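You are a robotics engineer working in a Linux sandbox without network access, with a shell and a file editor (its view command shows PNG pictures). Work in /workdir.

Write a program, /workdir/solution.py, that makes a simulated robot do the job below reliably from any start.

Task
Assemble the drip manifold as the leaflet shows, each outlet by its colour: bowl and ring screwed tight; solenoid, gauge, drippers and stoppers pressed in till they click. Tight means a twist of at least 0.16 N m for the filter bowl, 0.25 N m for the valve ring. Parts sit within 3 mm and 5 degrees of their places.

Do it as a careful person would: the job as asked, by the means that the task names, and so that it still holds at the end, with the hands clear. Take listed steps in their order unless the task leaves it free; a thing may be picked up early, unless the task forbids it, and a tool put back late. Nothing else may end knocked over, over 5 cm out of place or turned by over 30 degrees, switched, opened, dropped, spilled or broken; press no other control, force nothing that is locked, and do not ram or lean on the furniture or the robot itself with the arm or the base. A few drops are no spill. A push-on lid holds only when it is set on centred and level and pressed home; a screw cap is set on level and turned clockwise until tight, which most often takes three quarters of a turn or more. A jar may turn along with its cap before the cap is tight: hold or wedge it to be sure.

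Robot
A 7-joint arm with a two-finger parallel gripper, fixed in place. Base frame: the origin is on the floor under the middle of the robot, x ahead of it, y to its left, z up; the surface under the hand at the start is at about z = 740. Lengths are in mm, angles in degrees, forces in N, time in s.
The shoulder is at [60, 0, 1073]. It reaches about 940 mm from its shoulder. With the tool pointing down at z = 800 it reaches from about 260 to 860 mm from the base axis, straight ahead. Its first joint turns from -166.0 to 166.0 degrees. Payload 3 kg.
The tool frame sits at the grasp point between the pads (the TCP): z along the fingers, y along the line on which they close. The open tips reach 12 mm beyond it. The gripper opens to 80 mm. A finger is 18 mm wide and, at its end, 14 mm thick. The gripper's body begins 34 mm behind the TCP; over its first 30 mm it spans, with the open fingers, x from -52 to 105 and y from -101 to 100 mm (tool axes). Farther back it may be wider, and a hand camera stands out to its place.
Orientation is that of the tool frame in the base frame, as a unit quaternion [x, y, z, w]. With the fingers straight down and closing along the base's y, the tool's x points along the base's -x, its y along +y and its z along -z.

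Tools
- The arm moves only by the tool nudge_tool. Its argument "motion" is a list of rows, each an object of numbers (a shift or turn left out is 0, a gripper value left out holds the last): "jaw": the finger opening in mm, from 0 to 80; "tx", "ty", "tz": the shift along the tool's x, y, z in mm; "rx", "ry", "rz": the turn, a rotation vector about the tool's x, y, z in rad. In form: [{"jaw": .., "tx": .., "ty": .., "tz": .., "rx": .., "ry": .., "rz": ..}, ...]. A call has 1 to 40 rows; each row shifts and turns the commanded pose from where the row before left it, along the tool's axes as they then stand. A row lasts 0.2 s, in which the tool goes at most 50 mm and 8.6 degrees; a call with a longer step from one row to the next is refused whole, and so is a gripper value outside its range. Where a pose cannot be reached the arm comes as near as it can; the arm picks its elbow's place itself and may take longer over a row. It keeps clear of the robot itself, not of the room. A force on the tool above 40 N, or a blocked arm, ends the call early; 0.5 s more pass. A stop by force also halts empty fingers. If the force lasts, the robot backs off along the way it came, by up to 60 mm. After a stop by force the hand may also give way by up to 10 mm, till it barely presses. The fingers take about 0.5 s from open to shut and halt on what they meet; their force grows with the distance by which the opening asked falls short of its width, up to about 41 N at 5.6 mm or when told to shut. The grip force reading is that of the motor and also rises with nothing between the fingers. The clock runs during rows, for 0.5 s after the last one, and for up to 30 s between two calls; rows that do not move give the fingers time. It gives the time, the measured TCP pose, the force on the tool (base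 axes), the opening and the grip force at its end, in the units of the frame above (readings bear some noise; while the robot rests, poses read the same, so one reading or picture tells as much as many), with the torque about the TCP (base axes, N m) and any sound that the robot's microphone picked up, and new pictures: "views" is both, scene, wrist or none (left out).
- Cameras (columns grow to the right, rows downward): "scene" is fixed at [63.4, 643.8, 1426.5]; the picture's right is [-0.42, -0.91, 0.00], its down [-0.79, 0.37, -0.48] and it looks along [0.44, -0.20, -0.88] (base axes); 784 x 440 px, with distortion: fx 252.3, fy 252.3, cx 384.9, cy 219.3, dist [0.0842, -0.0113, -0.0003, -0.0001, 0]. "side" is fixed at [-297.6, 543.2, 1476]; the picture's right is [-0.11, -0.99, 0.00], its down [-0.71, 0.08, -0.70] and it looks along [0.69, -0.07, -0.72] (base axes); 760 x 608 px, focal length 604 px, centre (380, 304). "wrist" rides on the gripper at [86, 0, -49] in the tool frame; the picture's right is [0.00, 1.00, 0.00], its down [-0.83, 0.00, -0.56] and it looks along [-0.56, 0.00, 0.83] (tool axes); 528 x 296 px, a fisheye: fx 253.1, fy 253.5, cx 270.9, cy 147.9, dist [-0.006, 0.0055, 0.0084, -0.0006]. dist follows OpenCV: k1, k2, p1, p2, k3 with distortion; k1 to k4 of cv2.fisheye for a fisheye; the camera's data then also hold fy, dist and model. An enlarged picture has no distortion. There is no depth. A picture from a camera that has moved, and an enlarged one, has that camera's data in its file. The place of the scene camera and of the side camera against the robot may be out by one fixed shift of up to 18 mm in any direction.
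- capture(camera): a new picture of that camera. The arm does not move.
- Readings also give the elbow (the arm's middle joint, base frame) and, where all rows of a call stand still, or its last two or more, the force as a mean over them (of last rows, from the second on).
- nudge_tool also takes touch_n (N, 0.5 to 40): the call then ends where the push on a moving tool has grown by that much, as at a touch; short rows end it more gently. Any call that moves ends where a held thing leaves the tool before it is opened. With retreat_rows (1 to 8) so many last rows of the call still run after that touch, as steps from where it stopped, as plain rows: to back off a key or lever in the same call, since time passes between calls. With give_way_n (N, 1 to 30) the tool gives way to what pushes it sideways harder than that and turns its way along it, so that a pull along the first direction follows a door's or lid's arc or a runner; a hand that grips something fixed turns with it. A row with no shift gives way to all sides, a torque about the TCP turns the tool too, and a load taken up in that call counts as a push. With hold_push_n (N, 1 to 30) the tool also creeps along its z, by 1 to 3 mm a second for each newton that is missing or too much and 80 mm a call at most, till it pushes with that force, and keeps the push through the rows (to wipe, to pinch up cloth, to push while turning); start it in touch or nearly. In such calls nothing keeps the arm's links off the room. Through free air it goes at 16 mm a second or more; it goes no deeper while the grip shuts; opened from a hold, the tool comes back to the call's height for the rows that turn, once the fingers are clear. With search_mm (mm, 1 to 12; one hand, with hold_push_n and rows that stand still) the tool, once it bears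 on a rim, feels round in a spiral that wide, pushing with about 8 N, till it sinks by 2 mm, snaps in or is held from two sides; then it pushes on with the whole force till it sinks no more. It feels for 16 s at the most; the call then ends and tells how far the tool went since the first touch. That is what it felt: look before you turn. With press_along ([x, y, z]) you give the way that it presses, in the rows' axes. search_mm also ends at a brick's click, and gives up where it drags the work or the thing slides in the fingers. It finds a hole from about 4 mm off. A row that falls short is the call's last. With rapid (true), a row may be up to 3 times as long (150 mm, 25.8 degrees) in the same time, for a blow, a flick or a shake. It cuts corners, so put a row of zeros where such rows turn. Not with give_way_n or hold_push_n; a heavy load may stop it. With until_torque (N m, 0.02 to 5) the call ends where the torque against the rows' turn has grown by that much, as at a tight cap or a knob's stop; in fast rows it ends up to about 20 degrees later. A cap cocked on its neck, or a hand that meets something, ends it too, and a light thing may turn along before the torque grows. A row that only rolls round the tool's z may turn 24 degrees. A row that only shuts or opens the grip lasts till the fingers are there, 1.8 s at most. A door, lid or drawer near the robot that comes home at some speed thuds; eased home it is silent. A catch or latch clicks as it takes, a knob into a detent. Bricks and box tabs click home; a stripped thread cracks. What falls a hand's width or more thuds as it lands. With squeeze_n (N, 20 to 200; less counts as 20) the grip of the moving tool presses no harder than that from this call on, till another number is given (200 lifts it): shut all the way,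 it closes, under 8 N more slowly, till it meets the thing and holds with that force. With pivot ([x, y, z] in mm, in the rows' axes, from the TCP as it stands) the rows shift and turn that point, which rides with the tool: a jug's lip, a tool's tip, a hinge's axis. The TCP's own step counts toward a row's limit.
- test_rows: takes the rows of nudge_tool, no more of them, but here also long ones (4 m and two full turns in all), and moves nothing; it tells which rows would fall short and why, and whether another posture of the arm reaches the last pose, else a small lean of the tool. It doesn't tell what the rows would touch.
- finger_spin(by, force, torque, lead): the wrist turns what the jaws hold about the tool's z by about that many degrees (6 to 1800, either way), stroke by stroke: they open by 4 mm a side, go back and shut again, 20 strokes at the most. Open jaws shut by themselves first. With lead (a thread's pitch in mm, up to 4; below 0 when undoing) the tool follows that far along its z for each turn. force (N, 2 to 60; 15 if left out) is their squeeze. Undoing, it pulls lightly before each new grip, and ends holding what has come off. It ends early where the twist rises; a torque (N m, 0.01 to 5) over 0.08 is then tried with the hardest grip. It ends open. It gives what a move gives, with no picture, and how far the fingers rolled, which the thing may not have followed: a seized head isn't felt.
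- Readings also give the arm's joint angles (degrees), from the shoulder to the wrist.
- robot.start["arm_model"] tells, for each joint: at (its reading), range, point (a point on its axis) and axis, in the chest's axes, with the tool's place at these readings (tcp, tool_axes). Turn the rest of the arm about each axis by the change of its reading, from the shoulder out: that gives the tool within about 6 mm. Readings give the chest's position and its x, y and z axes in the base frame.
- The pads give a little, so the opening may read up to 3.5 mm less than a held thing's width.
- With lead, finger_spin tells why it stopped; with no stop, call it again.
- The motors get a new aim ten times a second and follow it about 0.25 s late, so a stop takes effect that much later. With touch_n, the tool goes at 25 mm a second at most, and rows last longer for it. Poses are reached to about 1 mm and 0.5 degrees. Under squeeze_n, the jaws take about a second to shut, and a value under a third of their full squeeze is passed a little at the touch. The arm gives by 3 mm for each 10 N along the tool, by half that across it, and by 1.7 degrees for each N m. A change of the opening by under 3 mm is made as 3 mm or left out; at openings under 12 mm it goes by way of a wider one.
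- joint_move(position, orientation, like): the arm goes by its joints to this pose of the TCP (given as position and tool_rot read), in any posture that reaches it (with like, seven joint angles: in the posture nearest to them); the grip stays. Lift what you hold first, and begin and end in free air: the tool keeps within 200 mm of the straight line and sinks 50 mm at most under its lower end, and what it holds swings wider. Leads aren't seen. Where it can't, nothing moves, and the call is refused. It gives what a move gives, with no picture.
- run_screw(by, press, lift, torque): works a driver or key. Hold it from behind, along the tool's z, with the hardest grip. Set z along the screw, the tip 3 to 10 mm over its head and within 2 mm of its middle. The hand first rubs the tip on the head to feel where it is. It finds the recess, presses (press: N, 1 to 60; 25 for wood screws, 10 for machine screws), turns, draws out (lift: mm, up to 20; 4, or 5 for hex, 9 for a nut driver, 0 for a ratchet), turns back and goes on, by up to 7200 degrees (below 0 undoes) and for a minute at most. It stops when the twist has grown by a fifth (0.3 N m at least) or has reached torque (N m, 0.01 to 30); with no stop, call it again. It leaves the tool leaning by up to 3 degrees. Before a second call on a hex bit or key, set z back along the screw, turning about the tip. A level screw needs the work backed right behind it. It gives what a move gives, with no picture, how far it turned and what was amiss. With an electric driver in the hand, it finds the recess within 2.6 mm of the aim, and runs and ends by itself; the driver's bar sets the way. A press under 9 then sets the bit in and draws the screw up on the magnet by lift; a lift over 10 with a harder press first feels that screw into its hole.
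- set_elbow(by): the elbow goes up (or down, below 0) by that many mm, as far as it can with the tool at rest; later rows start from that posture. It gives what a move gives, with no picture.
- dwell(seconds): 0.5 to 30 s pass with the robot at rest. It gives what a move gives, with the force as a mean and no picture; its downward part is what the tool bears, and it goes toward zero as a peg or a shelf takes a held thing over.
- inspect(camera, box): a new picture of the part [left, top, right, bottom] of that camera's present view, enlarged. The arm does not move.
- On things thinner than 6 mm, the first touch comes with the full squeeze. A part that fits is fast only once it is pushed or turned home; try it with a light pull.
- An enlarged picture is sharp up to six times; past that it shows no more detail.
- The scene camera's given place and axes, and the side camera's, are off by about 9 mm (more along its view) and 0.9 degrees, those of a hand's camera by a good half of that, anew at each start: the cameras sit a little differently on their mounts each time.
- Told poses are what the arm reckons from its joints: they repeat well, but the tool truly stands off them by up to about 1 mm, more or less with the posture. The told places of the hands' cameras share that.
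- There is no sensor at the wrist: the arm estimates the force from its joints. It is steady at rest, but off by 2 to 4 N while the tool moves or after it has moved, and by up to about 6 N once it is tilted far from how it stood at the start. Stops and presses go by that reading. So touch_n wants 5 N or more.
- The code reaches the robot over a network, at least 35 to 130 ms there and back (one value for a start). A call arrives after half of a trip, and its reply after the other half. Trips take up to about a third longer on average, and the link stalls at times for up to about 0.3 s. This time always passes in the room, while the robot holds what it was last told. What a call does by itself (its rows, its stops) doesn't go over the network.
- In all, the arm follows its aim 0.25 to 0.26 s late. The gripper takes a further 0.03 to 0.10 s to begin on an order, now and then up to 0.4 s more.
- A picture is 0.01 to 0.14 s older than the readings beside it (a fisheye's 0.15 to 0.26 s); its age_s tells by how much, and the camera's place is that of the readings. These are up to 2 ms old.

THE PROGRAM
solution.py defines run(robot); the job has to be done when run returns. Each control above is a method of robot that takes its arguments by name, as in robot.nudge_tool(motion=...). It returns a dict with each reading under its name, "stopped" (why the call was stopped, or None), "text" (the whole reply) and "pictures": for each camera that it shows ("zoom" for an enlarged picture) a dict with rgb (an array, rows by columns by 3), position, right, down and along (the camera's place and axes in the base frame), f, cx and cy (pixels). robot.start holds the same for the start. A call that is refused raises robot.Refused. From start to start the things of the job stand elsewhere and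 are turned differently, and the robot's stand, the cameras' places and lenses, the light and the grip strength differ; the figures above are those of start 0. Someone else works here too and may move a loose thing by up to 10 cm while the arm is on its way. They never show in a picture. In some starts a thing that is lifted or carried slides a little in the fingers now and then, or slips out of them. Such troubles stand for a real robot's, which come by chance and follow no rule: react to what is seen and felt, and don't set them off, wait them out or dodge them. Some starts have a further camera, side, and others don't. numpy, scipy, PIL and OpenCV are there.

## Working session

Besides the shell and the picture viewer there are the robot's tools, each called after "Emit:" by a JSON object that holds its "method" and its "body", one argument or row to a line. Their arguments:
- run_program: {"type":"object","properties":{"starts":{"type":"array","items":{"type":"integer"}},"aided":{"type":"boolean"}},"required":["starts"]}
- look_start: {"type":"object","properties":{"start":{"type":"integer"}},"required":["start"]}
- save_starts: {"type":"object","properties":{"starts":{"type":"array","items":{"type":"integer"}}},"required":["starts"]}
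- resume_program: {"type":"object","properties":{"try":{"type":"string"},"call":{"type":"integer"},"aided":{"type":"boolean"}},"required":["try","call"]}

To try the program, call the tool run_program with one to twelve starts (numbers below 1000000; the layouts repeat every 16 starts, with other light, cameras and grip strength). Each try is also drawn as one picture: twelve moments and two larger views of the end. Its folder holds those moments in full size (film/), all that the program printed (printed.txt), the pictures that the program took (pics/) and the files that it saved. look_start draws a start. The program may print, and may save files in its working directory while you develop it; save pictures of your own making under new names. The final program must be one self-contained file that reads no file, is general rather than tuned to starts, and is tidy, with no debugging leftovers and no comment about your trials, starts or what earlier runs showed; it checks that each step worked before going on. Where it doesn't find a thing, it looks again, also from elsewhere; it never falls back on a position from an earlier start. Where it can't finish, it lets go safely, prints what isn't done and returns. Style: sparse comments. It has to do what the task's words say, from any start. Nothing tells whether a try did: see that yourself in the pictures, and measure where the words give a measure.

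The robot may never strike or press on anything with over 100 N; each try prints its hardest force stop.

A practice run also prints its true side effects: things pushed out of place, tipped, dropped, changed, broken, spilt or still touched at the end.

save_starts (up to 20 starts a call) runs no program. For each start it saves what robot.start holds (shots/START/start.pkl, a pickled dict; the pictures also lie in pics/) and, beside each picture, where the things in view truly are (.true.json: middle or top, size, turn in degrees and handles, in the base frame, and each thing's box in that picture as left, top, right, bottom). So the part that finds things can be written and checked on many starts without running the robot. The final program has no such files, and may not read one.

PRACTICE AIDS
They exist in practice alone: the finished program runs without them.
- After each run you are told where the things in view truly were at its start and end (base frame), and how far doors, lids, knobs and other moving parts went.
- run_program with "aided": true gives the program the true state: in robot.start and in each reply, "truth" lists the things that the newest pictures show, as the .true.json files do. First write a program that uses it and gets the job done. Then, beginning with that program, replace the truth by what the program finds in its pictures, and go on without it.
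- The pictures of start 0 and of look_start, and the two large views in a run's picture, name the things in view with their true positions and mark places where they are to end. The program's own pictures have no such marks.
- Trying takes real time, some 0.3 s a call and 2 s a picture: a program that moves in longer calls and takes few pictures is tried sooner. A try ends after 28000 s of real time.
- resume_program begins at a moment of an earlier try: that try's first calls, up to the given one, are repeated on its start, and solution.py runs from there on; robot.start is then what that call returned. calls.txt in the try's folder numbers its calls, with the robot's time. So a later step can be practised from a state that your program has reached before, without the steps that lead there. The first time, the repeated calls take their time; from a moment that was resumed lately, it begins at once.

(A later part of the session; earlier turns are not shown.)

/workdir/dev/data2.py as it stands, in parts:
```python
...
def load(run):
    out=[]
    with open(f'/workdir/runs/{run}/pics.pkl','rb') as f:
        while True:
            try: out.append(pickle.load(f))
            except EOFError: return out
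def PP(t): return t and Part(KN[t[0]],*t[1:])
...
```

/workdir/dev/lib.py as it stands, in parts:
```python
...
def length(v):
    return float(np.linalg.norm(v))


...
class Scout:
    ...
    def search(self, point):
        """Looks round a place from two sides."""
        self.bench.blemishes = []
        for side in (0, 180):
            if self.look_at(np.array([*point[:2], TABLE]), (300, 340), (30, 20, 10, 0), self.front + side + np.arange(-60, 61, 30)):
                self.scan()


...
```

```bash
cd /workdir/dev && cat data2.py t10.py t12.py v1.py v2.py v3.py v4.py; cd ../runs; grep -h "home?" 017_*/log.txt | wc -l; for d in 017_*; do echo $d; awk '/^==/{k=$2" "$3} /home\?/{print "   ",k,$0}' $d/log.txt | sed 's/ t  / /' | head -0; done | head -0; python3 - <<'E'
import glob,re,collections
H=collections.defaultdict(list);I=collections.defaultdict(list)
for f in sorted(glob.glob('/workdir/runs/017_*/log.txt')):
    k=None
    for l in open(f):
        if l.startswith('=='): k=l[3:l.index(' t ')]
        m=re.search(r'home\? \[(.*)\] tilt (\S+) score (\S+) agree (\S+) (\d+)',l)
        if m: H[k].append((f[19:26],[float(x) for x in m[1].split()],float(m[2]),float(m[3]),float(m[4]),m[5]))
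        m=re.search(r'in hand .* off (\S+) score (\S+) agree (\S+) w (\S+) (\d+)',l)
        if m: I[k].append((f[19:26],float(m[1]),float(m[2]),float(m[3]),float(m[4]),m[5]))
import numpy as np
for k,v in H.items():
    z=np.array([x[1][2] for x in v]); xy=np.array([np.hypot(*x[1][:2]) for x in v]); t=np.array([x[2] for x in v]); s=np.array([x[3] for x in v]); a=np.array([x[4] for x in v])
    print('HOME %-14s n%d z %.1f..%.1f xy<%.1f tilt<%.1f score %.2f..%.2f agree %.2f..%.2f'%(k,len(v),z.min(),z.max(),xy.max(),t.max(),s.min(),s.max(),a.min(),a.max()), np.sort(a)[:3], np.sort(s)[:3])
for k,v in I.items():
    o=np.array([x[1] for x in v]); s=np.array([x[2] for x in v]); a=np.array([x[3] for x in v]); w=np.array([x[4] for x in v])
    print('HAND %-14s n%d off %.1f..%.1f score %s agree %s w %.1f..%.1f'%(k,len(v),o.min(),o.max(),np.sort(s)[[0,1,2,len(s)//2]],np.sort(a)[[0,1,2,len(s)//2]],w.min(),w.max()))
E
```

```text
from data import *
KN={k.name:k for k in KINDS}
def load(run):
    out=[]
    with open(f'/workdir/runs/{run}/pics.pkl','rb') as f:
        while True:
            try: out.append(pickle.load(f))
            except EOFError: return out
def PP(t): return t and Part(KN[t[0]],*t[1:])
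def V(P,i):
    p=dict(P[i]); p['picture']=dict(p['picture'],rgb=cv2.imdecode(p['picture']['rgb'],1)); v=view_of(p); v.number=i; v.pose=Pose(p['position'],p['rot']); v.held=PP(p['held']); v.point=p['point']
    b=v.bench=Bench(); b.frame=p['frame'] and Frame(*p['frame']); b.leaflet=p['leaflet'] and Frame(*p['leaflet']); b.loose=[PP(t) for t in p['loose']]; b.fitted=[PP(t) for t in p['fitted']]; b.racks=p['racks'].astype(float)
    return v
def draw(v,parts=(),label=None,cols=((0,255,255),(255,0,255),(255,255,0))):
    im=bgr(v)
    for p,c in zip(parts,cols):
        for u in contour(v,p)[1]: cv2.circle(im,tuple(map(int,u*8-4)),6,c,-1,cv2.LINE_AA,3)
    cv2.putText(im,str(v.number if label is None else label),(5,22),0,.7,(255,255,255),2); return im
def handler(run,P,i):
    from mock import Mock
    v=V(P,i); r=Mock(int(run.split('start')[1])%16); r.p,r.R,r.q=P[i]['position'],P[i]['rot'],P[i]['joints']; a=Arm(r); a.read(r.rep()); v.bench.trodden=list(P[i]['trodden'].astype(float))
    return Handler(a,v.bench),v
from mock import *
import sys,re
B=pickle.load(open('benches.pkl','rb'))
PLAN='green red blue black red blue black green'.split()
STEPS=FIRST_STEPS+[Step(FITTINGS[c],o,55,'press') for c,o in zip(PLAN,OUTLETS)]
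FALL=int(os.environ.get('FALL',0)); rng=np.random.default_rng(FALL)
def settle(q):
    rests=np.array(sorted(q.kind.rests)); tip={SCREEN:18,BOWL:38,DIAPHRAGM:72,SPRING:42,BONNET:62,RING:70,GAUGE:10,STOPPER:12}.get(q.kind,8)
    t=0 if q.tilt<tip else min(rests[1:],key=lambda r:abs(r-q.tilt))
    return Part.resting(q.kind,q.middle,t,bearing(q.axis))
for L in map(int,sys.argv[1:]):
    r=Mock(L); a=Arm(r); b=Bench(); b.frame,b.leaflet,b.racks=B[L]; b.loose=truth(L); b.trodden=[p.middle for p in b.loose]; h=Handler(a,b); t=time.time(); out=[]
    def pick(p,g):
        a.jaws(g.opening); h.travel(g.pose.raised(HOVER)); a.descend(g.pose); a.jaws(g.width); a.held=g.settled(a.pose.relative(p)); b.loose.remove(p); a.glide(a.pose.raised(HOVER))
    for st in STEPS:
        try:
            note=st.kind.name[-9:]
            if FALL:
                p=[p for p in b.loose if p.kind is st.kind][0]; b.loose.remove(p); rs=st.kind.rests; b.loose.insert(0,Part.resting(p.kind,p.middle,rs[1+(FALL-1)%(len(rs)-1)],rng.uniform(0,360))); note+=' T%.0f'%b.loose[0].tilt
            for i in range(5):
                ps=[p for p in b.loose if p.kind is st.kind][:1 if FALL else 2]
                gs=[(p,h.direct_grasp(p,st)) for p in ps]; gs=[x for x in gs if x[1]]
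                if gs: p,g=gs[0]; note+=' g%.0f'%g.pose.cost; pick(p,g); break
                p=ps[0]; g=h.any_grasp(p,st)
                if not g: raise Trouble('no grasp %s'%p.middle)
                pick(p,g); k=h.parking(st,g); h.travel(k.raised(HOVER)); a.descend(k); q=a.pose.carry(a.held); b.loose.insert(0,settle(q)); a.held=None; a.jaws(g.opening); a.glide(a.pose.raised(HOVER))
                note+=' P%.0f(%.0f,t%.0f)'%(g.pose.cost,length(q.middle-p.middle),q.tilt)
            else: raise Trouble('no direct')
            g=h.placings(st,a.held,b.obstacles())[0]; note+=' y%.0f/%.0f c%.0f'%(wrap(bearing(g.rot[:,0])-b.frame.yaw),upright_pitch(a.held),g.cost)
            h.travel(g.raised(100)); a.descend(g); a.held=None; a.glide(g.raised(60))
        except Trouble as e:
            note+=' FAIL '+str(e); a.held=None
            if p in b.loose: b.loose.remove(p)
        b.fitted.append(st.home); out.append(note)
    print(L,'%.0fs'%(time.time()-t),' | '.join(o for o in (out[:8]+out[11:12] if FALL else out) if FALL or 'FAIL' in o or re.search(r'[Pgc]([5-9]|1\d)',o)),flush=True)
from data2 import *
import sys,lib
def one(run,verbose):
    P=load(run); T=truth(int(run.split('start')[1])); bad=[]; errs=[]; t=time.time(); n=0
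    for i,p in enumerate(P):
        if 'study' not in p['why']: continue
        v=V(P,i); b=v.bench
        if len(b.fitted)>6: break
        b.mask(v)
        if v.held: v.cover(v.pose.carry(v.held),4)
        t0=min(T,key=lambda q:length((q.middle-v.point)[:2])); there=length((t0.middle-v.point)[:2])<30 and not any(f.kind is t0.kind for f in b.fitted)
        notes=[]; lib.say=lambda *a: notes.append(a[2]); r=b.learn(v,v.point); n+=1
        if there and r and r.kind is t0.kind and abs(r.tilt-t0.tilt)<15 : errs.append((r.kind.name,length(r.middle-t0.middle),min(angle_between(r.axis,t0.axis),angle_between(-r.axis,t0.axis)),r.score))
        elif there or r: bad.append((i,there and t0.kind.name,'%.2f'%v.sight(v.point),notes[0][:3]))
    print(run,n,'%.0fs'%(time.time()-t),'low',[(e[0],round(e[3],2)) for e in errs if e[3]<.62],'off',[(e[0],round(e[1],1),round(e[2])) for e in errs if e[1]>2 or e[2]>5 and 0])
    for x in bad: print('   ',x)
for r in sys.argv[1:]: one(r,1)
from data2 import *
import sys
P=load(sys.argv[1]); ims=[]
for i in map(int,sys.argv[4:]):
    v=V(P,i); ims.append(draw(v,[v.pose.carry(v.held)] if v.held and 'in_hand' in P[i]['why'] else []))
mont(ims,int(sys.argv[2]),int(sys.argv[3]))
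from data2 import *
import sys
ims=[]
for a in sys.argv[1:]:
    r,ns=a.split(':'); P=load(r)
    for i in map(int,ns.split(',')):
        v=V(P,i); v.bench.mask(v); im=draw(v); im[v.hidden>0]=im[v.hidden>0]//2+np.uint8([60,0,60]); c=v.colours
        m=np.dstack([c['blue']+c['grey'],c['green']+c['grey']*.6+c['yellow'],c['red']+c['yellow']+c['black']*.5]); m=(np.clip(m,0,1)*255).astype(np.uint8)
        ims+=[im,m]
mont(ims,6,220)
from data2 import *
import sys
ims=[]
for a in sys.argv[1:]:
    r,ns=a.split(':'); P=load(r)
    for i in map(int,ns.split(',')):
        v=V(P,i); v.bench.mask(v); p=v.bench.learn(v,v.point); im=draw(v,[p] if p else []); im[v.hidden>0]=im[v.hidden>0]//2+np.uint8([60,0,60]); cv2.drawMarker(im,tuple(map(int,v.project(v.point))),(255,255,255)); ims.append(im)
mont(ims,int(os.environ.get("C",6)),int(os.environ.get("S",220)))
from data2 import *
P=load('016_start6'); ims=[]
G=FIRST_STEPS[7].home
for i in (117,134,114,141):
    v=V(P,i); p=v.pose.carry(v.held) if i==114 else v.bench.placed(G); k=3 if i in(134,141) else 1.3
    im=cv2.resize(np.clip(bgr(v)*1.3,0,255).astype(np.uint8),None,fx=k,fy=k,interpolation=cv2.INTER_CUBIC)
    for u in v.project(p.rings(np.array([[5,12],[5,19],[20,20],[20,33.5],[18.6,35],[17.8,35.3]]),40)).reshape(-1,2)*k: cv2.circle(im,tuple(map(int,u*8-4)),8,(255,0,255),-1,cv2.LINE_AA,3)
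    u=np.clip((v.project(p.at(24))*k).astype(int),[300,220],[im.shape[1]-300,im.shape[0]-220]); ims.append(im[u[1]-220:u[1]+220,u[0]-300:u[0]+300])
mont(ims,2)
163
HOME filter screen  n12 z 0.5..2.4 xy<0.6 tilt<1.4 score 0.44..0.63 agree 0.46..0.53 [0.46 0.49 0.49] [0.44 0.5  0.52]
HOME filter bowl    n12 z -0.3..1.4 xy<0.9 tilt<2.5 score 0.23..0.84 agree 0.33..0.90 [0.33 0.83 0.87] [0.23 0.64 0.67]
HOME diaphragm      n11 z 0.2..2.0 xy<1.2 tilt<7.2 score 0.61..0.87 agree 0.90..0.96 [0.9  0.92 0.93] [0.61 0.66 0.78]
HOME spring         n11 z -0.5..1.7 xy<0.8 tilt<0.7 score 0.70..0.97 agree 0.58..0.64 [0.58 0.58 0.58] [0.7  0.77 0.77]
HOME bonnet         n11 z 0.6..2.2 xy<1.3 tilt<2.4 score 0.78..0.94 agree 0.94..0.96 [0.94 0.94 0.94] [0.78 0.84 0.87]
HOME valve ring     n10 z -0.1..0.8 xy<1.1 tilt<0.8 score 0.59..0.71 agree 0.68..0.74 [0.68 0.71 0.72] [0.59 0.63 0.65]
HOME solenoid       n10 z -1.1..-0.2 xy<1.6 tilt<2.3 score 0.63..0.94 agree 0.61..0.82 [0.61 0.7  0.71] [0.63 0.83 0.86]
HOME gauge          n10 z 1.1..2.0 xy<0.3 tilt<3.4 score 0.53..0.60 agree 0.47..0.57 [0.47 0.48 0.49] [0.53 0.53 0.56]
HOME green dripper  n19 z -0.5..0.8 xy<0.6 tilt<1.3 score 0.76..0.92 agree 0.76..0.85 [0.76 0.78 0.79] [0.76 0.78 0.79]
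HOME red dripper    n19 z -0.3..0.8 xy<0.6 tilt<0.6 score 0.78..0.91 agree 0.79..0.84 [0.79 0.79 0.79] [0.78 0.78 0.81]
HOME blue dripper   n19 z -0.3..1.0 xy<1.1 tilt<0.7 score 0.81..0.91 agree 0.76..0.86 [0.76 0.76 0.77] [0.81 0.82 0.82]
HOME black stopper  n19 z -0.6..0.4 xy<0.4 tilt<1.0 score 0.77..0.97 agree 0.62..0.89 [0.62 0.63 0.63] [0.77 0.82 0.83]
HAND filter screen  n12 off -0.4..0.1 score [0.68 0.75 0.81 0.87] agree [0.23 0.24 0.67 0.84] w 23.2..23.8
HAND filter bowl    n13 off -1.1..0.5 score [0.43 0.55 0.55 0.71] agree [0.78 0.83 0.87 0.89] w 42.2..43.7
HAND diaphragm      n11 off -3.7..-0.5 score [0.33 0.4  0.42 0.45] agree [0.58 0.62 0.72 0.75] w 8.7..9.3
HAND spring         n11 off -1.6..1.1 score [0.49 0.49 0.56 0.66] agree [0.78 0.78 0.84 0.86] w 16.6..17.9
HAND bonnet         n11 off -0.7..0.8 score [0.86 0.88 0.9  0.95] agree [0.83 0.86 0.87 0.88] w 30.6..31.1
HAND valve ring     n16 off -3.4..0.6 score [0.35 0.51 0.51 0.76] agree [0.33 0.43 0.5  0.81] w 58.4..59.2
HAND solenoid       n20 off -2.8..5.4 score [0.32 0.32 0.4  0.53] agree [0.49 0.53 0.67 0.78] w 25.7..49.0
HAND gauge          n10 off -3.6..2.9 score [0.46 0.53 0.54 0.59] agree [0.09 0.3  0.56 0.76] w 38.9..39.4
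HAND green dripper  n29 off -1.8..0.2 score [0.38 0.42 0.46 0.9 ] agree [0.44 0.8  0.81 0.84] w 18.5..35.0
HAND red dripper    n30 off -1.6..0.7 score [0.28 0.46 0.58 0.85] agree [0.8  0.8  0.81 0.88] w 18.5..35.0
HAND blue dripper   n30 off -1.8..0.4 score [0.28 0.41 0.51 0.87] agree [0.55 0.7  0.71 0.84] w 18.4..34.9
HAND black stopper  n21 off -1.5..1.4 score [0.58 0.62 0.63 0.88] agree [0.65 0.67 0.69 0.82] w 18.6..22.7
```

```bash
cd /workdir/runs; python3 - <<'E'
import glob,re,collections
for f in sorted(glob.glob('/workdir/runs/017_*/log.txt')):
    k=None
    for l in open(f):
        if l.startswith('=='): k=l[3:l.index(' t ')]
        m=re.search(r'in hand .* off (\S+) score (\S+) agree (\S+) w (\S+) (\d+)',l)
        if m and (float(m[3])<0.6 or abs(float(m[1]))>2.5): print(f[14:25],k,l.strip())
E
grep -c . 017_*/log.txt; grep -h END 017_*/log.txt; grep -n "TROUBLE\|CALL\|SEARCH" 017_*/log.txt | grep -v "start50\|start49" | cut -c1-210
```

```text
017_start48 gauge in hand [ 0.5  0.  29.7] off -3.6 score 0.63 agree 0.76 w 39.1 120
017_start48 blue dripper in hand [-19.    0.   -4.4] off -0.2 score 0.51 agree 0.55 w 21.7 196
017_start49 valve ring in hand [-0.4  0.  17.8] off -1.8 score 0.35 agree 0.50 w 59.2 96
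017_start49 valve ring in hand [ 0.4  0.  17. ] off -0.6 score 0.54 agree 0.43 w 58.6 132
017_start49 valve ring in hand [-0.4  0.  17. ] off -0.6 score 0.51 agree 0.33 w 58.6 143
017_start52 filter screen in hand [-15.4   0.   59.8] off -0.3 score 0.82 agree 0.23 w 23.7 43
017_start52 gauge in hand [ 0.3 -0.  29.2] off -2.6 score 0.59 agree 0.82 w 39.2 108
017_start53 valve ring in hand [-0.9  0.  17.5] off -3.4 score 0.51 agree 0.86 w 58.5 80
017_start53 gauge in hand [ 5.4 -0.  28.3] off -0.3 score 0.57 agree 0.09 w 39.4 103
017_start56 filter screen in hand [-28.    0.   53.5] off -0.4 score 0.81 agree 0.24 w 23.5 45
017_start56 diaphragm in hand [-0.7 -0.  23.3] off -1.2 score 0.42 agree 0.58 w 9.1 67
017_start56 solenoid in hand [29.6 -0.  -2.9] off 3.5 score 0.56 agree 0.53 w 25.9 98
017_start57 gauge in hand [ 0.3  0.  29.4] off -1.2 score 0.53 agree 0.56 w 39.0 130
017_start59 diaphragm in hand [-0.8  0.  22.7] off -3.7 score 0.45 agree 0.62 w 9.0 63
017_start59 valve ring in hand [-0.   0.  16.9] off -0.4 score 0.84 agree 0.59 w 58.4 83
017_start59 green dripper in hand [ 5.8 18.   3.5] off -0.9 score 0.38 agree 0.44 w 34.9 219
017_start62 solenoid in hand [29.4  0.   3. ] off 5.4 score 0.32 agree 0.49 w 26.2 95
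017_start62 solenoid in hand [21.3 -0.  23.9] off -2.8 score 0.41 agree 0.76 w 26.2 103
017_start62 gauge in hand [-0.1  0.  28.7] off 2.9 score 0.46 agree 0.30 w 39.2 111
017_start48/log.txt:419
017_start49/log.txt:231
017_start50/log.txt:391
017_start51/log.txt:76
017_start52/log.txt:381
017_start53/log.txt:338
017_start55/log.txt:380
017_start56/log.txt:432
017_start57/log.txt:421
017_start59/log.txt:417
017_start60/log.txt:388
017_start62/log.txt:364
END t 1389.8 pics 240 cpu 95 fitted 16
END t 918.1 pics 147 cpu 56 fitted 5
END t 1180.3 pics 280 cpu 101 fitted 12
END t 240.5 pics 62 cpu 16 fitted 1
END t 1155.9 pics 198 cpu 71 fitted 16
END t 1041.1 pics 184 cpu 65 fitted 16
END t 1104.4 pics 197 cpu 72 fitted 16
END t 1303.4 pics 244 cpu 108 fitted 16
END t 1263.8 pics 219 cpu 83 fitted 16
END t 1162.5 pics 231 cpu 77 fitted 16
END t 1200.5 pics 214 cpu 75 fitted 16
END t 1130.1 pics 198 cpu 73 fitted 16
017_start48/log.txt:90:  TROUBLE the spring isn't where it was t 278.8
017_start48/log.txt:93:  TROUBLE the spring isn't where it was t 291.7
017_start48/log.txt:256:  TROUBLE the blue dripper isn't where it was t 890.4
017_start48/log.txt:275:  SEARCH 13.0
017_start48/log.txt:346:  SEARCH 7.6
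017_start51/log.txt:73:    CALL n 30 t235.4; p: [549.8, 251.5, 837.7]; force: [0.2, 2.6, 0.3]; moment: [-0.07, -0.11, 0.06]; width: 0.0; g: 24.8 | stopped in row 13: the held thing left the tool; the commanded 
017_start51/log.txt:74:  TROUBLE the turning was stopped: stopped in row 13: the held thing left the tool; the commanded pose is now the measured one t 235.4
017_start52/log.txt:48:  TROUBLE the filter bowl isn't where it was t 103.7
017_start53/log.txt:181:  TROUBLE the green dripper isn't where it was t 613.2
017_start55/log.txt:201:    CALL n 2 t630.0; p: [441.9, 99.1, 755.0]; force: [-2.2, -0.5, 0.0]; moment: [0.03, -0.28, -0.02]; width: 32.8; g: 0.0; stops so far: 1, the hardest at 40 N | stopped in row 2: the fo
017_start55/log.txt:202:  TROUBLE the hand didn't get there: stopped in row 2: the force on the tool passed its limit at 40 N (the readings are from after the stop); the commanded pose is now the measured one t
017_start55/log.txt:206:    CALL n 1 t641.4; p: [442.4, 99.1, 755.2]; force: [-2.8, -1.8, 0.3]; moment: [0.05, -0.38, 0.07]; width: 32.8; g: 0.0; stops so far: 2, the hardest at 40 N | stopped in row 1: the for
017_start55/log.txt:207:  TROUBLE the hand didn't get there: stopped in row 1: the force on the tool passed its limit at 40 N (the readings are from after the stop); the commanded pose is now the measured one t
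017_start55/log.txt:242:    CALL n 1 t734.0; p: [671.9, 57.0, 754.8]; force: [-3.6, 0.3, -1.5]; moment: [0.13, -0.43, -0.14]; width: 33.5; g: 0.1; stops so far: 3, the hardest at 40 N | stopped in row 1: the fo
017_start55/log.txt:243:  TROUBLE the hand didn't get there: stopped in row 1: the force on the tool passed its limit at 40 N (the readings are from after the stop); the commanded pose is now the measured one t
017_start55/log.txt:361:    CALL n 1 t1050.4; p: [277.3, 334.8, 755.0]; force: [-2.2, 0.2, 0.0]; mf: [-3.16, -1.15, 7.9]; moment: [0.0, -0.3, 0.06]; width: 24.8; g: 0.1; stops so far: 4, the hardest at 40 N | s
017_start55/log.txt:362:  TROUBLE the fingers didn't close on the green dripper t 1050.4
017_start56/log.txt:222:  TROUBLE something is in the way of the red dripper t 727.7
017_start56/log.txt:330:  TROUBLE the blue dripper lies where the hand can't take it t 1037.8
017_start56/log.txt:338:  TROUBLE the blue dripper lies where the hand can't take it t 1049.0
017_start56/log.txt:401:  TROUBLE something is in the way of the green dripper t 1214.6
017_start57/log.txt:113:  TROUBLE the port isn't where it was t 331.8
017_start57/log.txt:133:  TROUBLE the port isn't where it was t 384.9
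017_start57/log.txt:137:  TROUBLE the port isn't where it was t 393.2
017_start57/log.txt:230:    CALL n 1 t717.8; p: [475.8, 82.5, 755.3]; force: [-0.3, 1.9, 0.3]; mf: [-1.03, 1.16, 4.68]; moment: [-0.35, 0.02, -0.32]; width: 23.0; g: 0.0; stops so far: 1, the hardest at 40 N | 
017_start57/log.txt:231:  TROUBLE the fingers didn't close on the green dripper t 717.8
017_start57/log.txt:240:  SEARCH 9.9
017_start57/log.txt:276:    CALL n 1 t841.7; p: [292.7, 333.3, 755.2]; force: [3.8, 3.0, 1.3]; moment: [-0.15, 0.21, 0.3]; width: 32.9; g: 0.1; stops so far: 2, the hardest at 40 N | stopped in row 1: the force
017_start57/log.txt:277:  TROUBLE the hand didn't get there: stopped in row 1: the force on the tool passed its limit at 40 N (the readings are from after the stop); the commanded pose is now the measured one t
017_start57/log.txt:288:  SEARCH 11.0
017_start57/log.txt:307:  SEARCH 8.7
017_start57/log.txt:385:  SEARCH 8.4
017_start59/log.txt:204:    CALL n 2 t643.9; p: [405.4, -67.4, 755.2]; force: [-1.3, -0.4, 1.2]; moment: [0.14, -0.13, -0.08]; width: 32.6; g: 0.1; stops so far: 1, the hardest at 40 N | stopped in row 2: the f
017_start59/log.txt:205:  TROUBLE the hand didn't get there: stopped in row 2: the force on the tool passed its limit at 40 N (the readings are from after the stop); the commanded pose is now the measured one t
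017_start59/log.txt:220:  SEARCH 10.7
017_start59/log.txt:261:  TROUBLE the black stopper isn't where it was t 766.4
017_start59/log.txt:286:    CALL n 1 t829.4; p: [405.7, -67.2, 755.2]; force: [-1.9, 0.4, 0.6]; moment: [-0.21, -0.28, -0.14]; width: 32.8; g: 0.1; stops so far: 2, the hardest at 40 N | stopped in row 1: the f
017_start59/log.txt:287:  TROUBLE the hand didn't get there: stopped in row 1: the force on the tool passed its limit at 40 N (the readings are from after the stop); the commanded pose is now the measured one t
017_start59/log.txt:292:    CALL n 1 t840.8; p: [406.3, -66.3, 754.9]; force: [-0.6, -0.8, 0.2]; moment: [-0.06, -0.21, -0.1]; width: 32.8; g: 0.1; stops so far: 3, the hardest at 40 N | stopped in row 1: the f
017_start59/log.txt:293:  TROUBLE the hand didn't get there: stopped in row 1: the force on the tool passed its limit at 40 N (the readings are from after the stop); the commanded pose is now the measured one t
017_start59/log.txt:298:    CALL n 2 t852.2; p: [405.5, -66.7, 755.0]; force: [-0.9, -1.9, 2.2]; moment: [0.11, -0.08, -0.04]; width: 32.8; g: 0.3; stops so far: 4, the hardest at 40 N | stopped in row 2: the f
017_start59/log.txt:299:  TROUBLE the hand didn't get there: stopped in row 2: the force on the tool passed its limit at 40 N (the readings are from after the stop); the commanded pose is now the measured one t
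017_start59/log.txt:311:  SEARCH 11.2
017_start59/log.txt:366:    CALL n 2 t1028.5; p: [421.3, -149.1, 755.5]; force: [-2.0, -0.4, 0.0]; moment: [-0.08, -0.31, 0.05]; width: 32.7; g: 0.0; stops so far: 5, the hardest at 40 N | stopped in row 2: the
017_start59/log.txt:367:  TROUBLE the hand didn't get there: stopped in row 2: the force on the tool passed its limit at 40 N (the readings are from after the stop); the commanded pose is now the measured one t
017_start59/log.txt:403:    CALL n 1 t1125.2; p: [416.5, -157.2, 755.2]; force: [-0.8, 0.9, 1.1]; mf: [-0.2, -0.86, 6.6]; moment: [-0.12, -0.26, -0.22]; width: 18.8; g: 42.7; stops so far: 6, the hardest at 40 
017_start60/log.txt:290:  TROUBLE something is in the way of the red dripper t 920.7
017_start62/log.txt:230:  SEARCH 11.2
017_start62/log.txt:312:  TROUBLE the black stopper isn't where it was t 972.3
017_start62/log.txt:336:    CALL n 4 t1041.9; p: [390.7, 238.4, 812.8]; force: [1.6, -1.4, -2.3]; moment: [0.5, -0.16, -0.13]; width: 0.0; g: 22.0 | stopped in row 4: the held thing left the tool; the commanded
017_start62/log.txt:337:  TROUBLE the hand didn't get there: stopped in row 4: the held thing left the tool; the commanded pose is now the measured one t 1041.9
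```

```bash
cd /workdir/runs; for d in 017_*; do echo $d; grep -B2 -A0 "twists" $d/log.txt | cut -c1-150; done | head -120; sed -n 55,76p 017_start51/log.txt | cut -c1-200
```

```text
017_start48
   turned 1044 left 4.3 False [-0.3 -0.9 -0.6] -0.01 43.4
   turned 1081 left 4.3 True [-2.  -1.3  0.4] -0.17 42.8
   twists [0.61, 0.78, 0.58]
--
   turned 1046 left 1.1 False [-2.  -6.2  2.7] 0.12 58.9
   turned 1088 left 0.6 True [-0.7  1.   0.2] -0.12 58.6
   twists [0.31, 0.5, 0.45]
   turned 1100 left 0.5 True [-4.   1.2  3.4] -0.63 58.6
   twists [0.55, 0.99, 0.89]
017_start49
   turned 1056 left 2.1 False [ 1.8  2.  -1.9] 0.2 41.9
   turned 1090 left 1.8 True [ 1.2  1.3 -0.1] 0.15 42.2
   twists [0.77, 1.03, 1.03]
017_start50
   turned 1000 left 2.7 False [ 1.   1.2 -0.4] 0.25 42.7
   turned 1082 left 1.9 True [-1.3 -0.4 -0.2] -0.21 43.4
   twists [0.6, 0.46, 0.46]
--
   turned 1074 left 1.8 False [ 1.  -4.2 -0.3] 0.22 58.6
   turned 1086 left 1.9 True [ 0.5 -1.3  0.5] -0.33 58.6
   twists [0.69, 0.73, 0.88]
017_start51
   turned 1066 left 1.8 False [ 1.3 -2.2  0.9] 0.1 43.2
   turned 1082 left 1.8 True [0.  2.6 0.2] -0.15 42.9
   twists [0.16, 0.19, 0.76]
   turned 1310 left 1.9 False [-0.2  4.7 -0.2] 0.32 42.9
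   turned 1312 left 2.7 True [-1.1 -0.5  1.8] -0.11 42.9
   twists [0.26, 0.19, 0.21]
   turned 1321 left 2.7 True [0.2 0.6 0.9] -0.17 42.9
   twists [0.19, 0.14, 0.69]
017_start52
   turned 168 left 6.6 False [-2.4 -2.3  4.9] 0.21 43.7
   turned 311 left 6.2 True [1.8 0.  0.8] 0.0 42.9
   twists [-0.05, -0.1, 0.05]
--
   turned 910 left 3.0 False [0.3 0.8 0.2] -0.01 43.7
   turned 1073 left 2.3 True [-0.1  2.5  1.2] -0.23 42.9
   twists [0.48, 0.62, 0.69]
--
   turned 1036 left 1.7 False [-1.4  1.   1.1] 0.0 58.5
   turned 1091 left 1.6 True [2.3 2.  0.6] -0.4 58.8
   twists [0.8, 0.59, 0.54]
017_start53
   turned 1042 left 2.8 False [ 2.4  4.3 -1.3] 0.05 43.3
   turned 1080 left 3.3 True [0.4 0.8 1.5] 0.04 42.1
   twists [1.24, 1.11, 0.93]
--
   turned 1037 left -0.1 False [-3.4  0.5  1.1] -0.12 58.9
   turned 1087 left -0.3 True [0.1 0.7 1.4] -0.42 58.5
   twists [0.18, 0.23, 0.53]
   turned 1094 left -0.6 True [-1.9  1.4  0. ] -0.85 58.5
   twists [0.23, 0.89, 1.31]
017_start55
   turned 1038 left 3.9 False [-0.8  0.  -1.2] 0.17 43.2
   turned 1083 left 3.4 True [-1.9 -0.6 -0.2] -0.1 43.2
   twists [0.45, 0.62, 0.57]
--
   turned 971 left -0.9 False [-4.4 -2.   1.1] 0.22 59.0
   turned 1091 left -1.6 False [-1.2 -0.4 -0.5] 0.36 58.7
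   twists [0.52, 0.87, 1.05]
017_start56
   turned 1045 left 2.5 False [-0.4  0.   0.7] -0.02 43.2
   turned 1082 left 2.8 True [0.3 0.5 0.1] -0.34 43.2
   twists [0.36, 0.58, 0.38]
--
   turned 1017 left 2.1 False [-2.3  0.5 -1. ] 0.12 58.8
   turned 1087 left 1.4 True [-1.  -1.6  1.1] -0.18 58.6
   twists [0.69, 0.91, 1.05]
017_start57
   turned 1055 left 1.2 False [ 0.7  3.2 -4.8] 0.1 43.3
   turned 1083 left 2.2 True [-0.4  1.8  0.8] -0.26 43.3
   twists [0.57, 0.55, 0.48]
--
   turned 1036 left 0.7 False [ 1.4 -0.8 -0.4] 0.07 58.5
   turned 1090 left 0.4 True [-0.4  1.7  1.5] -0.4 58.5
   twists [0.63, 1.02, 0.98]
017_start59
   turned 1067 left 2.3 False [0.7 3.4 2.1] 0.11 43.1
   turned 1081 left 2.0 True [ 0.4 -1.1  1.8] -0.16 43.1
   twists [0.36, 0.8, 0.73]
--
   turned 1042 left 1.0 False [-4.4 -1.1  1.1] -0.02 58.4
   turned 1089 left 0.8 True [-3.1  0.8  3.7] -0.61 58.4
   twists [0.59, 0.93, 1.0]
017_start60
   turned 1057 left 3.2 False [ 0.6  2.6 -0.6] 0.05 43.2
   turned 1082 left 3.2 True [-1.   2.3 -2.1] -0.21 43.0
   twists [0.49, 0.73, 0.55]
--
   turned 1035 left -2.8 False [-4.9  5.1 -0.9] 0.17 59.0
   turned 1088 left -3.5 True [-2.4  0.   3. ] -0.03 58.8
   twists [0.47, 0.86, 0.83]
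017_start62
   turned 1058 left 3.4 False [ 0.4 -0.2  0. ] 0.1 43.0
   turned 1082 left 3.0 True [-0.5 -0.4  0.8] -0.21 43.4
   twists [0.42, 0.53, 0.46]
--
   turned 1037 left 1.1 False [-3.7 -0.9  0.2] 0.08 59.1
   turned 1088 left 0.3 True [ 0.6 -3.4 -0.5] -0.12 58.4
   twists [0.46, 0.67, 0.82]
  in hand [-0.4  0.  33.2] off -0.7 score 0.55 agree 0.90 w 43.5 58
  track [-0.1 -0.6  0. ] score 0.79/0.77 n397 59
  port [ 0.2 -0.5  0. ] score 0.76 44 2 60
  aim yaw -50 cost 0.3 lift -0 [ 29.  16.  -2. 127.   0.  38. -13.]
     sink 7.7 [0.3 0. ] [-1.  -2.4  8.9] 
  screw from 7.7 -183.0 67.0
   turned 67 left 7.3 False [-0.5 -3.2  6.2] 0.03 43.5
   turned 317 left 6.0 False [ 0.2 -1.4  0.1] -0.01 43.2
   turned 567 left 4.2 False [0.4 0.2 0.9] -0.02 42.3
   turned 817 left 2.2 False [-0.3  0.4 -0.7] -0.14 43.5
   turned 1066 left 1.8 False [ 1.3 -2.2  0.9] 0.1 43.2
   turned 1082 left 1.8 True [0.  2.6 0.2] -0.15 42.9
   twists [0.16, 0.19, 0.76]
   turned 1310 left 1.9 False [-0.2  4.7 -0.2] 0.32 42.9
   turned 1312 left 2.7 True [-1.1 -0.5  1.8] -0.11 42.9
   twists [0.26, 0.19, 0.21]
   turned 1321 left 2.7 True [0.2 0.6 0.9] -0.17 42.9
   twists [0.19, 0.14, 0.69]
    CALL n 30 t235.4; p: [549.8, 251.5, 837.7]; force: [0.2, 2.6, 0.3]; moment: [-0.07, -0.11, 0.06]; width: 0.0; g: 24.8 | stopped in row 13: the held thing left the tool; the commanded pose is now t
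  TROUBLE the turning was stopped: stopped in row 13: the held thing left the tool; the commanded pose is now the measured one t 235.4
  home? [ 0.3  0.1 -0.1] tilt 0.3 score 0.23 agree 0.33 61
END t 240.5 pics 62 cpu 16 fitted 1
```

```bash
cd /workdir/dev && export OMP_NUM_THREADS=1 OPENBLAS_NUM_THREADS=1; mkdir -p old2 && cp p*.py dbg.py old2/; grep -h "screw from" ../runs/017_*/log.txt | awk '{print $4,$5,$5-$4}' | sort -n -k3 | head -4; sed -n '/== valve ring/,$p' ../runs/017_start49/log.txt | grep -v "sink\|turned" | cut -c1-200 | head -50; C=4 S=300 python3 v3.py 017_start49:86,91,95,96
```

```text
-8.0 42.0 50
-8.0 52.0 60
-105.0 10.0 115
-105.0 10.0 115
== valve ring t 325.6
 pick valve ring [-400.1 -139.9    9. ] tilt 0 pitch 0 cost 0.1 t 325.6
    learn [-400. -140.] [('valve ring', 1, np.float64(0.8)), ('valve ring', 90, np.float64(0.32)), ('gauge', 0, np.float64(0.36)), ('gauge', 47, np.float64(0.29)), ('valve ring', 1, np.float64(0.81))]
  seen [0.1 0.9 0.2] 0.7
  in hand [-0.   0.  17.5] off -0.3 score 0.83 agree 0.81 w 58.6 89
    CALL j 0 t341.2; p: [410.8, 389.3, 852.0]; force: [0.0, 0.3, 0.8]; moment: [0.09, 0.04, 0.07]; width: 0.0; g: 28.4 | the held thing left the tool; the commanded pose is now the measured one
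  TROUBLE the arm didn't get there: the held thing left the tool; the commanded pose is now the measured one t 341.2
  LOST at [-400.5 -139.7  112.1]
    learn [-410.  -87.] [('valve ring', 0, np.float64(0.66)), ('valve ring', 89, np.float64(0.39))] 91
    learn [-512. -287.] [('valve ring', 90, np.float64(0.0)), ('valve ring', 90, np.float64(0.0)), ('black stopper', 90, np.float64(0.03)), ('black stopper', 0, np.float64(0.0))] 93
 pick valve ring [-410.4  -87.1    9. ] tilt 0 pitch 0 cost 0.1 t 351.4
    learn [-410.  -87.] [('valve ring', 0, np.float64(0.55)), ('valve ring', 91, np.float64(0.34)), ('gauge', 0, np.float64(0.34)), ('gauge', 47, np.float64(0.29)), ('valve ring', 0, np.float64(0.55))
  seen [-0.3  0.7  0. ] 0.3
  in hand [-0.4  0.  17.8] off -1.8 score 0.35 agree 0.50 w 59.2 96
  track [-6.6 -0.4 -2. ] score 0.44/0.07 n357 97
  port [ 2.9 -0.2 -0. ] score 0.28 8 1 98
realign [ 1.1 -0.3  0. ] 0.0017046550355530599 0.6420769161648221 185 99
  TROUBLE the port isn't where it was t 374.0
  track [-7.3  0.  -0.2] score 0.44/0.08 n357 100
  port [ 2.2  0.  -0. ] score 0.38 14 1 101
  aim yaw -10 cost 0.7 lift 0 [ 17.   9.   3. 132.  -4.  40. -57.]
  SEARCH 13.0
   found [-1.3  7.3 13.1] [-6.9 -2.7 13.1]
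  TROUBLE the valve ring doesn't go in t 420.6
  track [-7.2  0.  -0.2] score 0.41/0.06 n357 102
  port [-2.6 -0.5  0. ] score 0.46 37 1 103
  aim yaw 20 cost 0.7 lift 0 [ 20.   9.  -1. 133.  -1.  38. -90.]
  SEARCH 13.3
   found [-5.2 -3.1 13.3] [ 1.4 -5.9 13.3]
  TROUBLE the valve ring doesn't go in t 469.3
    learn [-445.   69.] [] 105
  parked [-396.1 -133.    10.1] tilt 1
    learn [-396. -133.] [('valve ring', 0, np.float64(0.54)), ('valve ring', 91, np.float64(0.37)), ('gauge', 47, np.float64(0.29))] 106
 pick valve ring [-396.7 -133.7    9. ] tilt 0 pitch 0 cost 0.1 t 491.2
    learn [-433.   61.] [] 108
    learn [-397. -134.] [('valve ring', 0, np.float64(0.56)), ('valve ring', 90, np.float64(0.35)), ('gauge', 47, np.float64(0.32)), ('gauge', 0, np.float64(0.32)), ('valve ring', 0, np.float64(0.56))
  seen [ 0.1 -0.3  0.1] 0.2
  in hand [-0. -0. 17.] off -0.2 score 0.65 agree 0.63 w 59.2 110
  track [-0.2  0.2 -0.2] score 0.58/0.58 n395 111
  port [-0.4 -2.6  0. ] score 0.72 51 1 112
  aim yaw 50 cost 0.9 lift 0 [  19.    9.    0.  134.   -1.   36. -121.]
  SEARCH 14.3
   found [-3.9 -1.9 13. ] [-1.7 -4.  13. ]
  TROUBLE the valve ring doesn't go in t 552.0
  track [ 1.6  0.8 -0.2] score 0.42/0.18 n395 113
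  port [ 0.7 -2.7  0. ] score 0.50 37 1 114
  aim yaw -130 cost 1.2 lift 0 [ 18.  10.   0. 133.   0.  37.  59.]
  SEARCH 14.4
   found [-1.3 -1.4 13.3] [ 0.1  1.9 13.3]
  TROUBLE the valve ring doesn't go in t 603.0
```

View /workdir/m0.png

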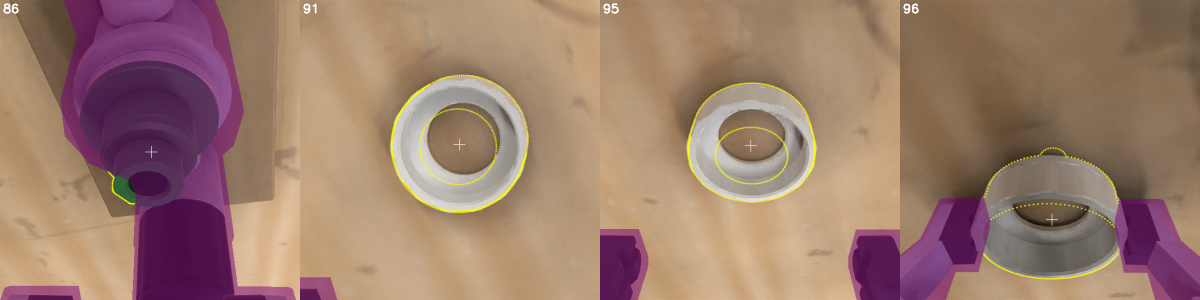

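```bash
cd /workdir/dev && export OMP_NUM_THREADS=1 OPENBLAS_NUM_THREADS=1; cat > t15.py <<'E'
from data2 import *
import sys,glob,re
# false finds: learn results that match no true thing
for run in sys.argv[1:]:
    P=load(run); out=[]
    for i,p in enumerate(P[:-1]):
        if 'study' not in p['why']: continue
        new=[PP(t) for t in P[i+1]['loose']]; old=[PP(t) for t in p['loose']]
        for q in new:
            if any(length(q.foot-o.foot)<1e-6 for o in old): continue
            T=[t for j in range(max(0,i-3),min(len(P),i+3)) for t in (P[j]['truth'] or [])]
            ok=[t for t in T if t['name'].split(' ')[-1][:5] in q.kind.name or q.kind.name.split(' ')[-1][:5] in t['name']]
            d=min([length((np.array(t.get('middle',t.get('top')))-q.middle)[:2]) for t in ok] or [999])
            if d>8: out.append((i,q.kind.name,round(q.tilt),round(q.score,2),round(d)))
    print(run,out)
E
python3 -c "
from data2 import *
P=load('017_start56'); print(P[50]['truth'][:3])"; python3 t15.py $(cd ../runs; ls -d 017_*)
```

```text
[{'name': 'filter screen', 'centre': [389.0, 601.0, 805.0], 'size': [24.0, 24.0, 70.0], 'yaw': 82.0, 'tilt': 0, 'foot_top_z': [770.0, 840.0]}, {'name': 'valve diaphragm', 'centre': [146.0, 526.0, 749.0], 'size': [40.0, 40.0, 18.0], 'yaw': 96.0, 'tilt': 0, 'foot_top_z': [740.0, 758.0]}, {'name': 'diaphragm spring', 'centre': [148.0, 614.0, 749.0], 'size': [18.0, 18.0, 18.0], 'yaw': -108.0, 'tilt': 0, 'foot_top_z': [740.0, 758.0]}]Traceback (most recent call last):
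  File "/workdir/dev/t15.py", line 13, in <module>
    d=min([length((np.array(t.get('middle',t.get('top')))-q.middle)[:2]) for t in ok] or [999])
                   ~~~~~~~~~~~~~~~~~~~~~~~~~~~~~~~~~~~~~~^~~~~~~~~
TypeError: unsupported operand type(s) for -: 'NoneType' and 'float'
```

```bash
cd /workdir/dev && export OMP_NUM_THREADS=1 OPENBLAS_NUM_THREADS=1; sed -i "s/np.array(t.get('middle',t.get('top')))/np.array(t['centre'])/; s/ok=\[t for t in T if /ok=[t for t in T if 'centre' in t and (/; s/q.kind.name.split(' ')\[-1\]\[:5\] in t\['name'\]\]/q.kind.name.split(' ')[-1][:5] in t['name'])]/" t15.py; python3 t15.py $(cd ../runs; ls -d 017_*); python3 -c "
from data2 import *
P=load('017_start49'); print([t for t in P[95]['truth'] if 'ring' in t['name']]); print(sorted({t['name'] for p in P for t in p['truth'] or []}))"
```

```text
017_start48 []
017_start49 [(13, 'solenoid', 90, np.float64(0.57), 540)]
017_start50 [(27, 'black stopper', 0, np.float64(0.69), 67), (43, 'blue dripper', 90, np.float64(0.6), 10), (166, 'blue dripper', 90, np.float64(0.54), 15), (185, 'blue dripper', 90, np.float64(0.57), 16), (200, 'blue dripper', 90, np.float64(0.61), 16)]
017_start51 []
017_start52 [(29, 'black stopper', 0, np.float64(0.64), 163), (179, 'filter bowl', 90, np.float64(0.6), 323)]
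017_start53 [(12, 'black stopper', 61, np.float64(0.58), 762)]
017_start55 []
017_start56 [(23, 'spring', 90, np.float64(0.56), 354), (133, 'filter screen', 90, np.float64(0.72), 453), (199, 'spring', 90, np.float64(0.65), 357), (226, 'filter screen', 90, np.float64(0.78), 544), (231, 'black stopper', 90, np.float64(0.51), 448)]
017_start57 [(27, 'valve ring', 90, np.float64(0.55), 496)]
017_start59 [(35, 'gauge', 47, np.float64(0.66), 13), (37, 'spring', 0, np.float64(0.57), 513), (81, 'spring', 90, np.float64(0.76), 258)]
017_start60 [(18, 'solenoid', 90, np.float64(0.67), 330), (26, 'black stopper', 90, np.float64(0.61), 135), (131, 'solenoid', 90, np.float64(0.51), 229), (160, 'spring', 90, np.float64(0.65), 762), (168, 'valve ring', 89, np.float64(0.51), 617), (185, 'valve ring', 90, np.float64(0.61), 329)]
017_start62 []
[{'name': 'diaphragm spring', 'centre': [550.0, 170.0, 814.0], 'size': [18.0, 18.0, 18.0], 'yaw': -12.0, 'tilt': 0, 'foot_top_z': [805.0, 823.0]}, {'name': 'valve ring', 'centre': [462.0, 400.0, 749.0], 'size': [60.0, 59.0, 18.0], 'yaw': -115.0, 'tilt': 180, 'foot_top_z': [740.0, 758.0]}]
['black outlet stopper', 'blue dripper', 'diaphragm spring', 'filter bowl', 'filter screen', 'green dripper', 'pressure gauge', 'red dripper', 'valve bonnet', 'valve diaphragm', 'valve ring', 'valve solenoid']
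```

```bash
cd /workdir/dev && export OMP_NUM_THREADS=1 OPENBLAS_NUM_THREADS=1; C=7 S=200 python3 v3.py 017_start49:13 017_start50:27,43,166 017_start52:29,179 017_start53:12 017_start56:23,133,199,226,231 017_start57:27 017_start59:35,37,81 017_start60:18,26,131,160,185
```

```text
(no output)
```

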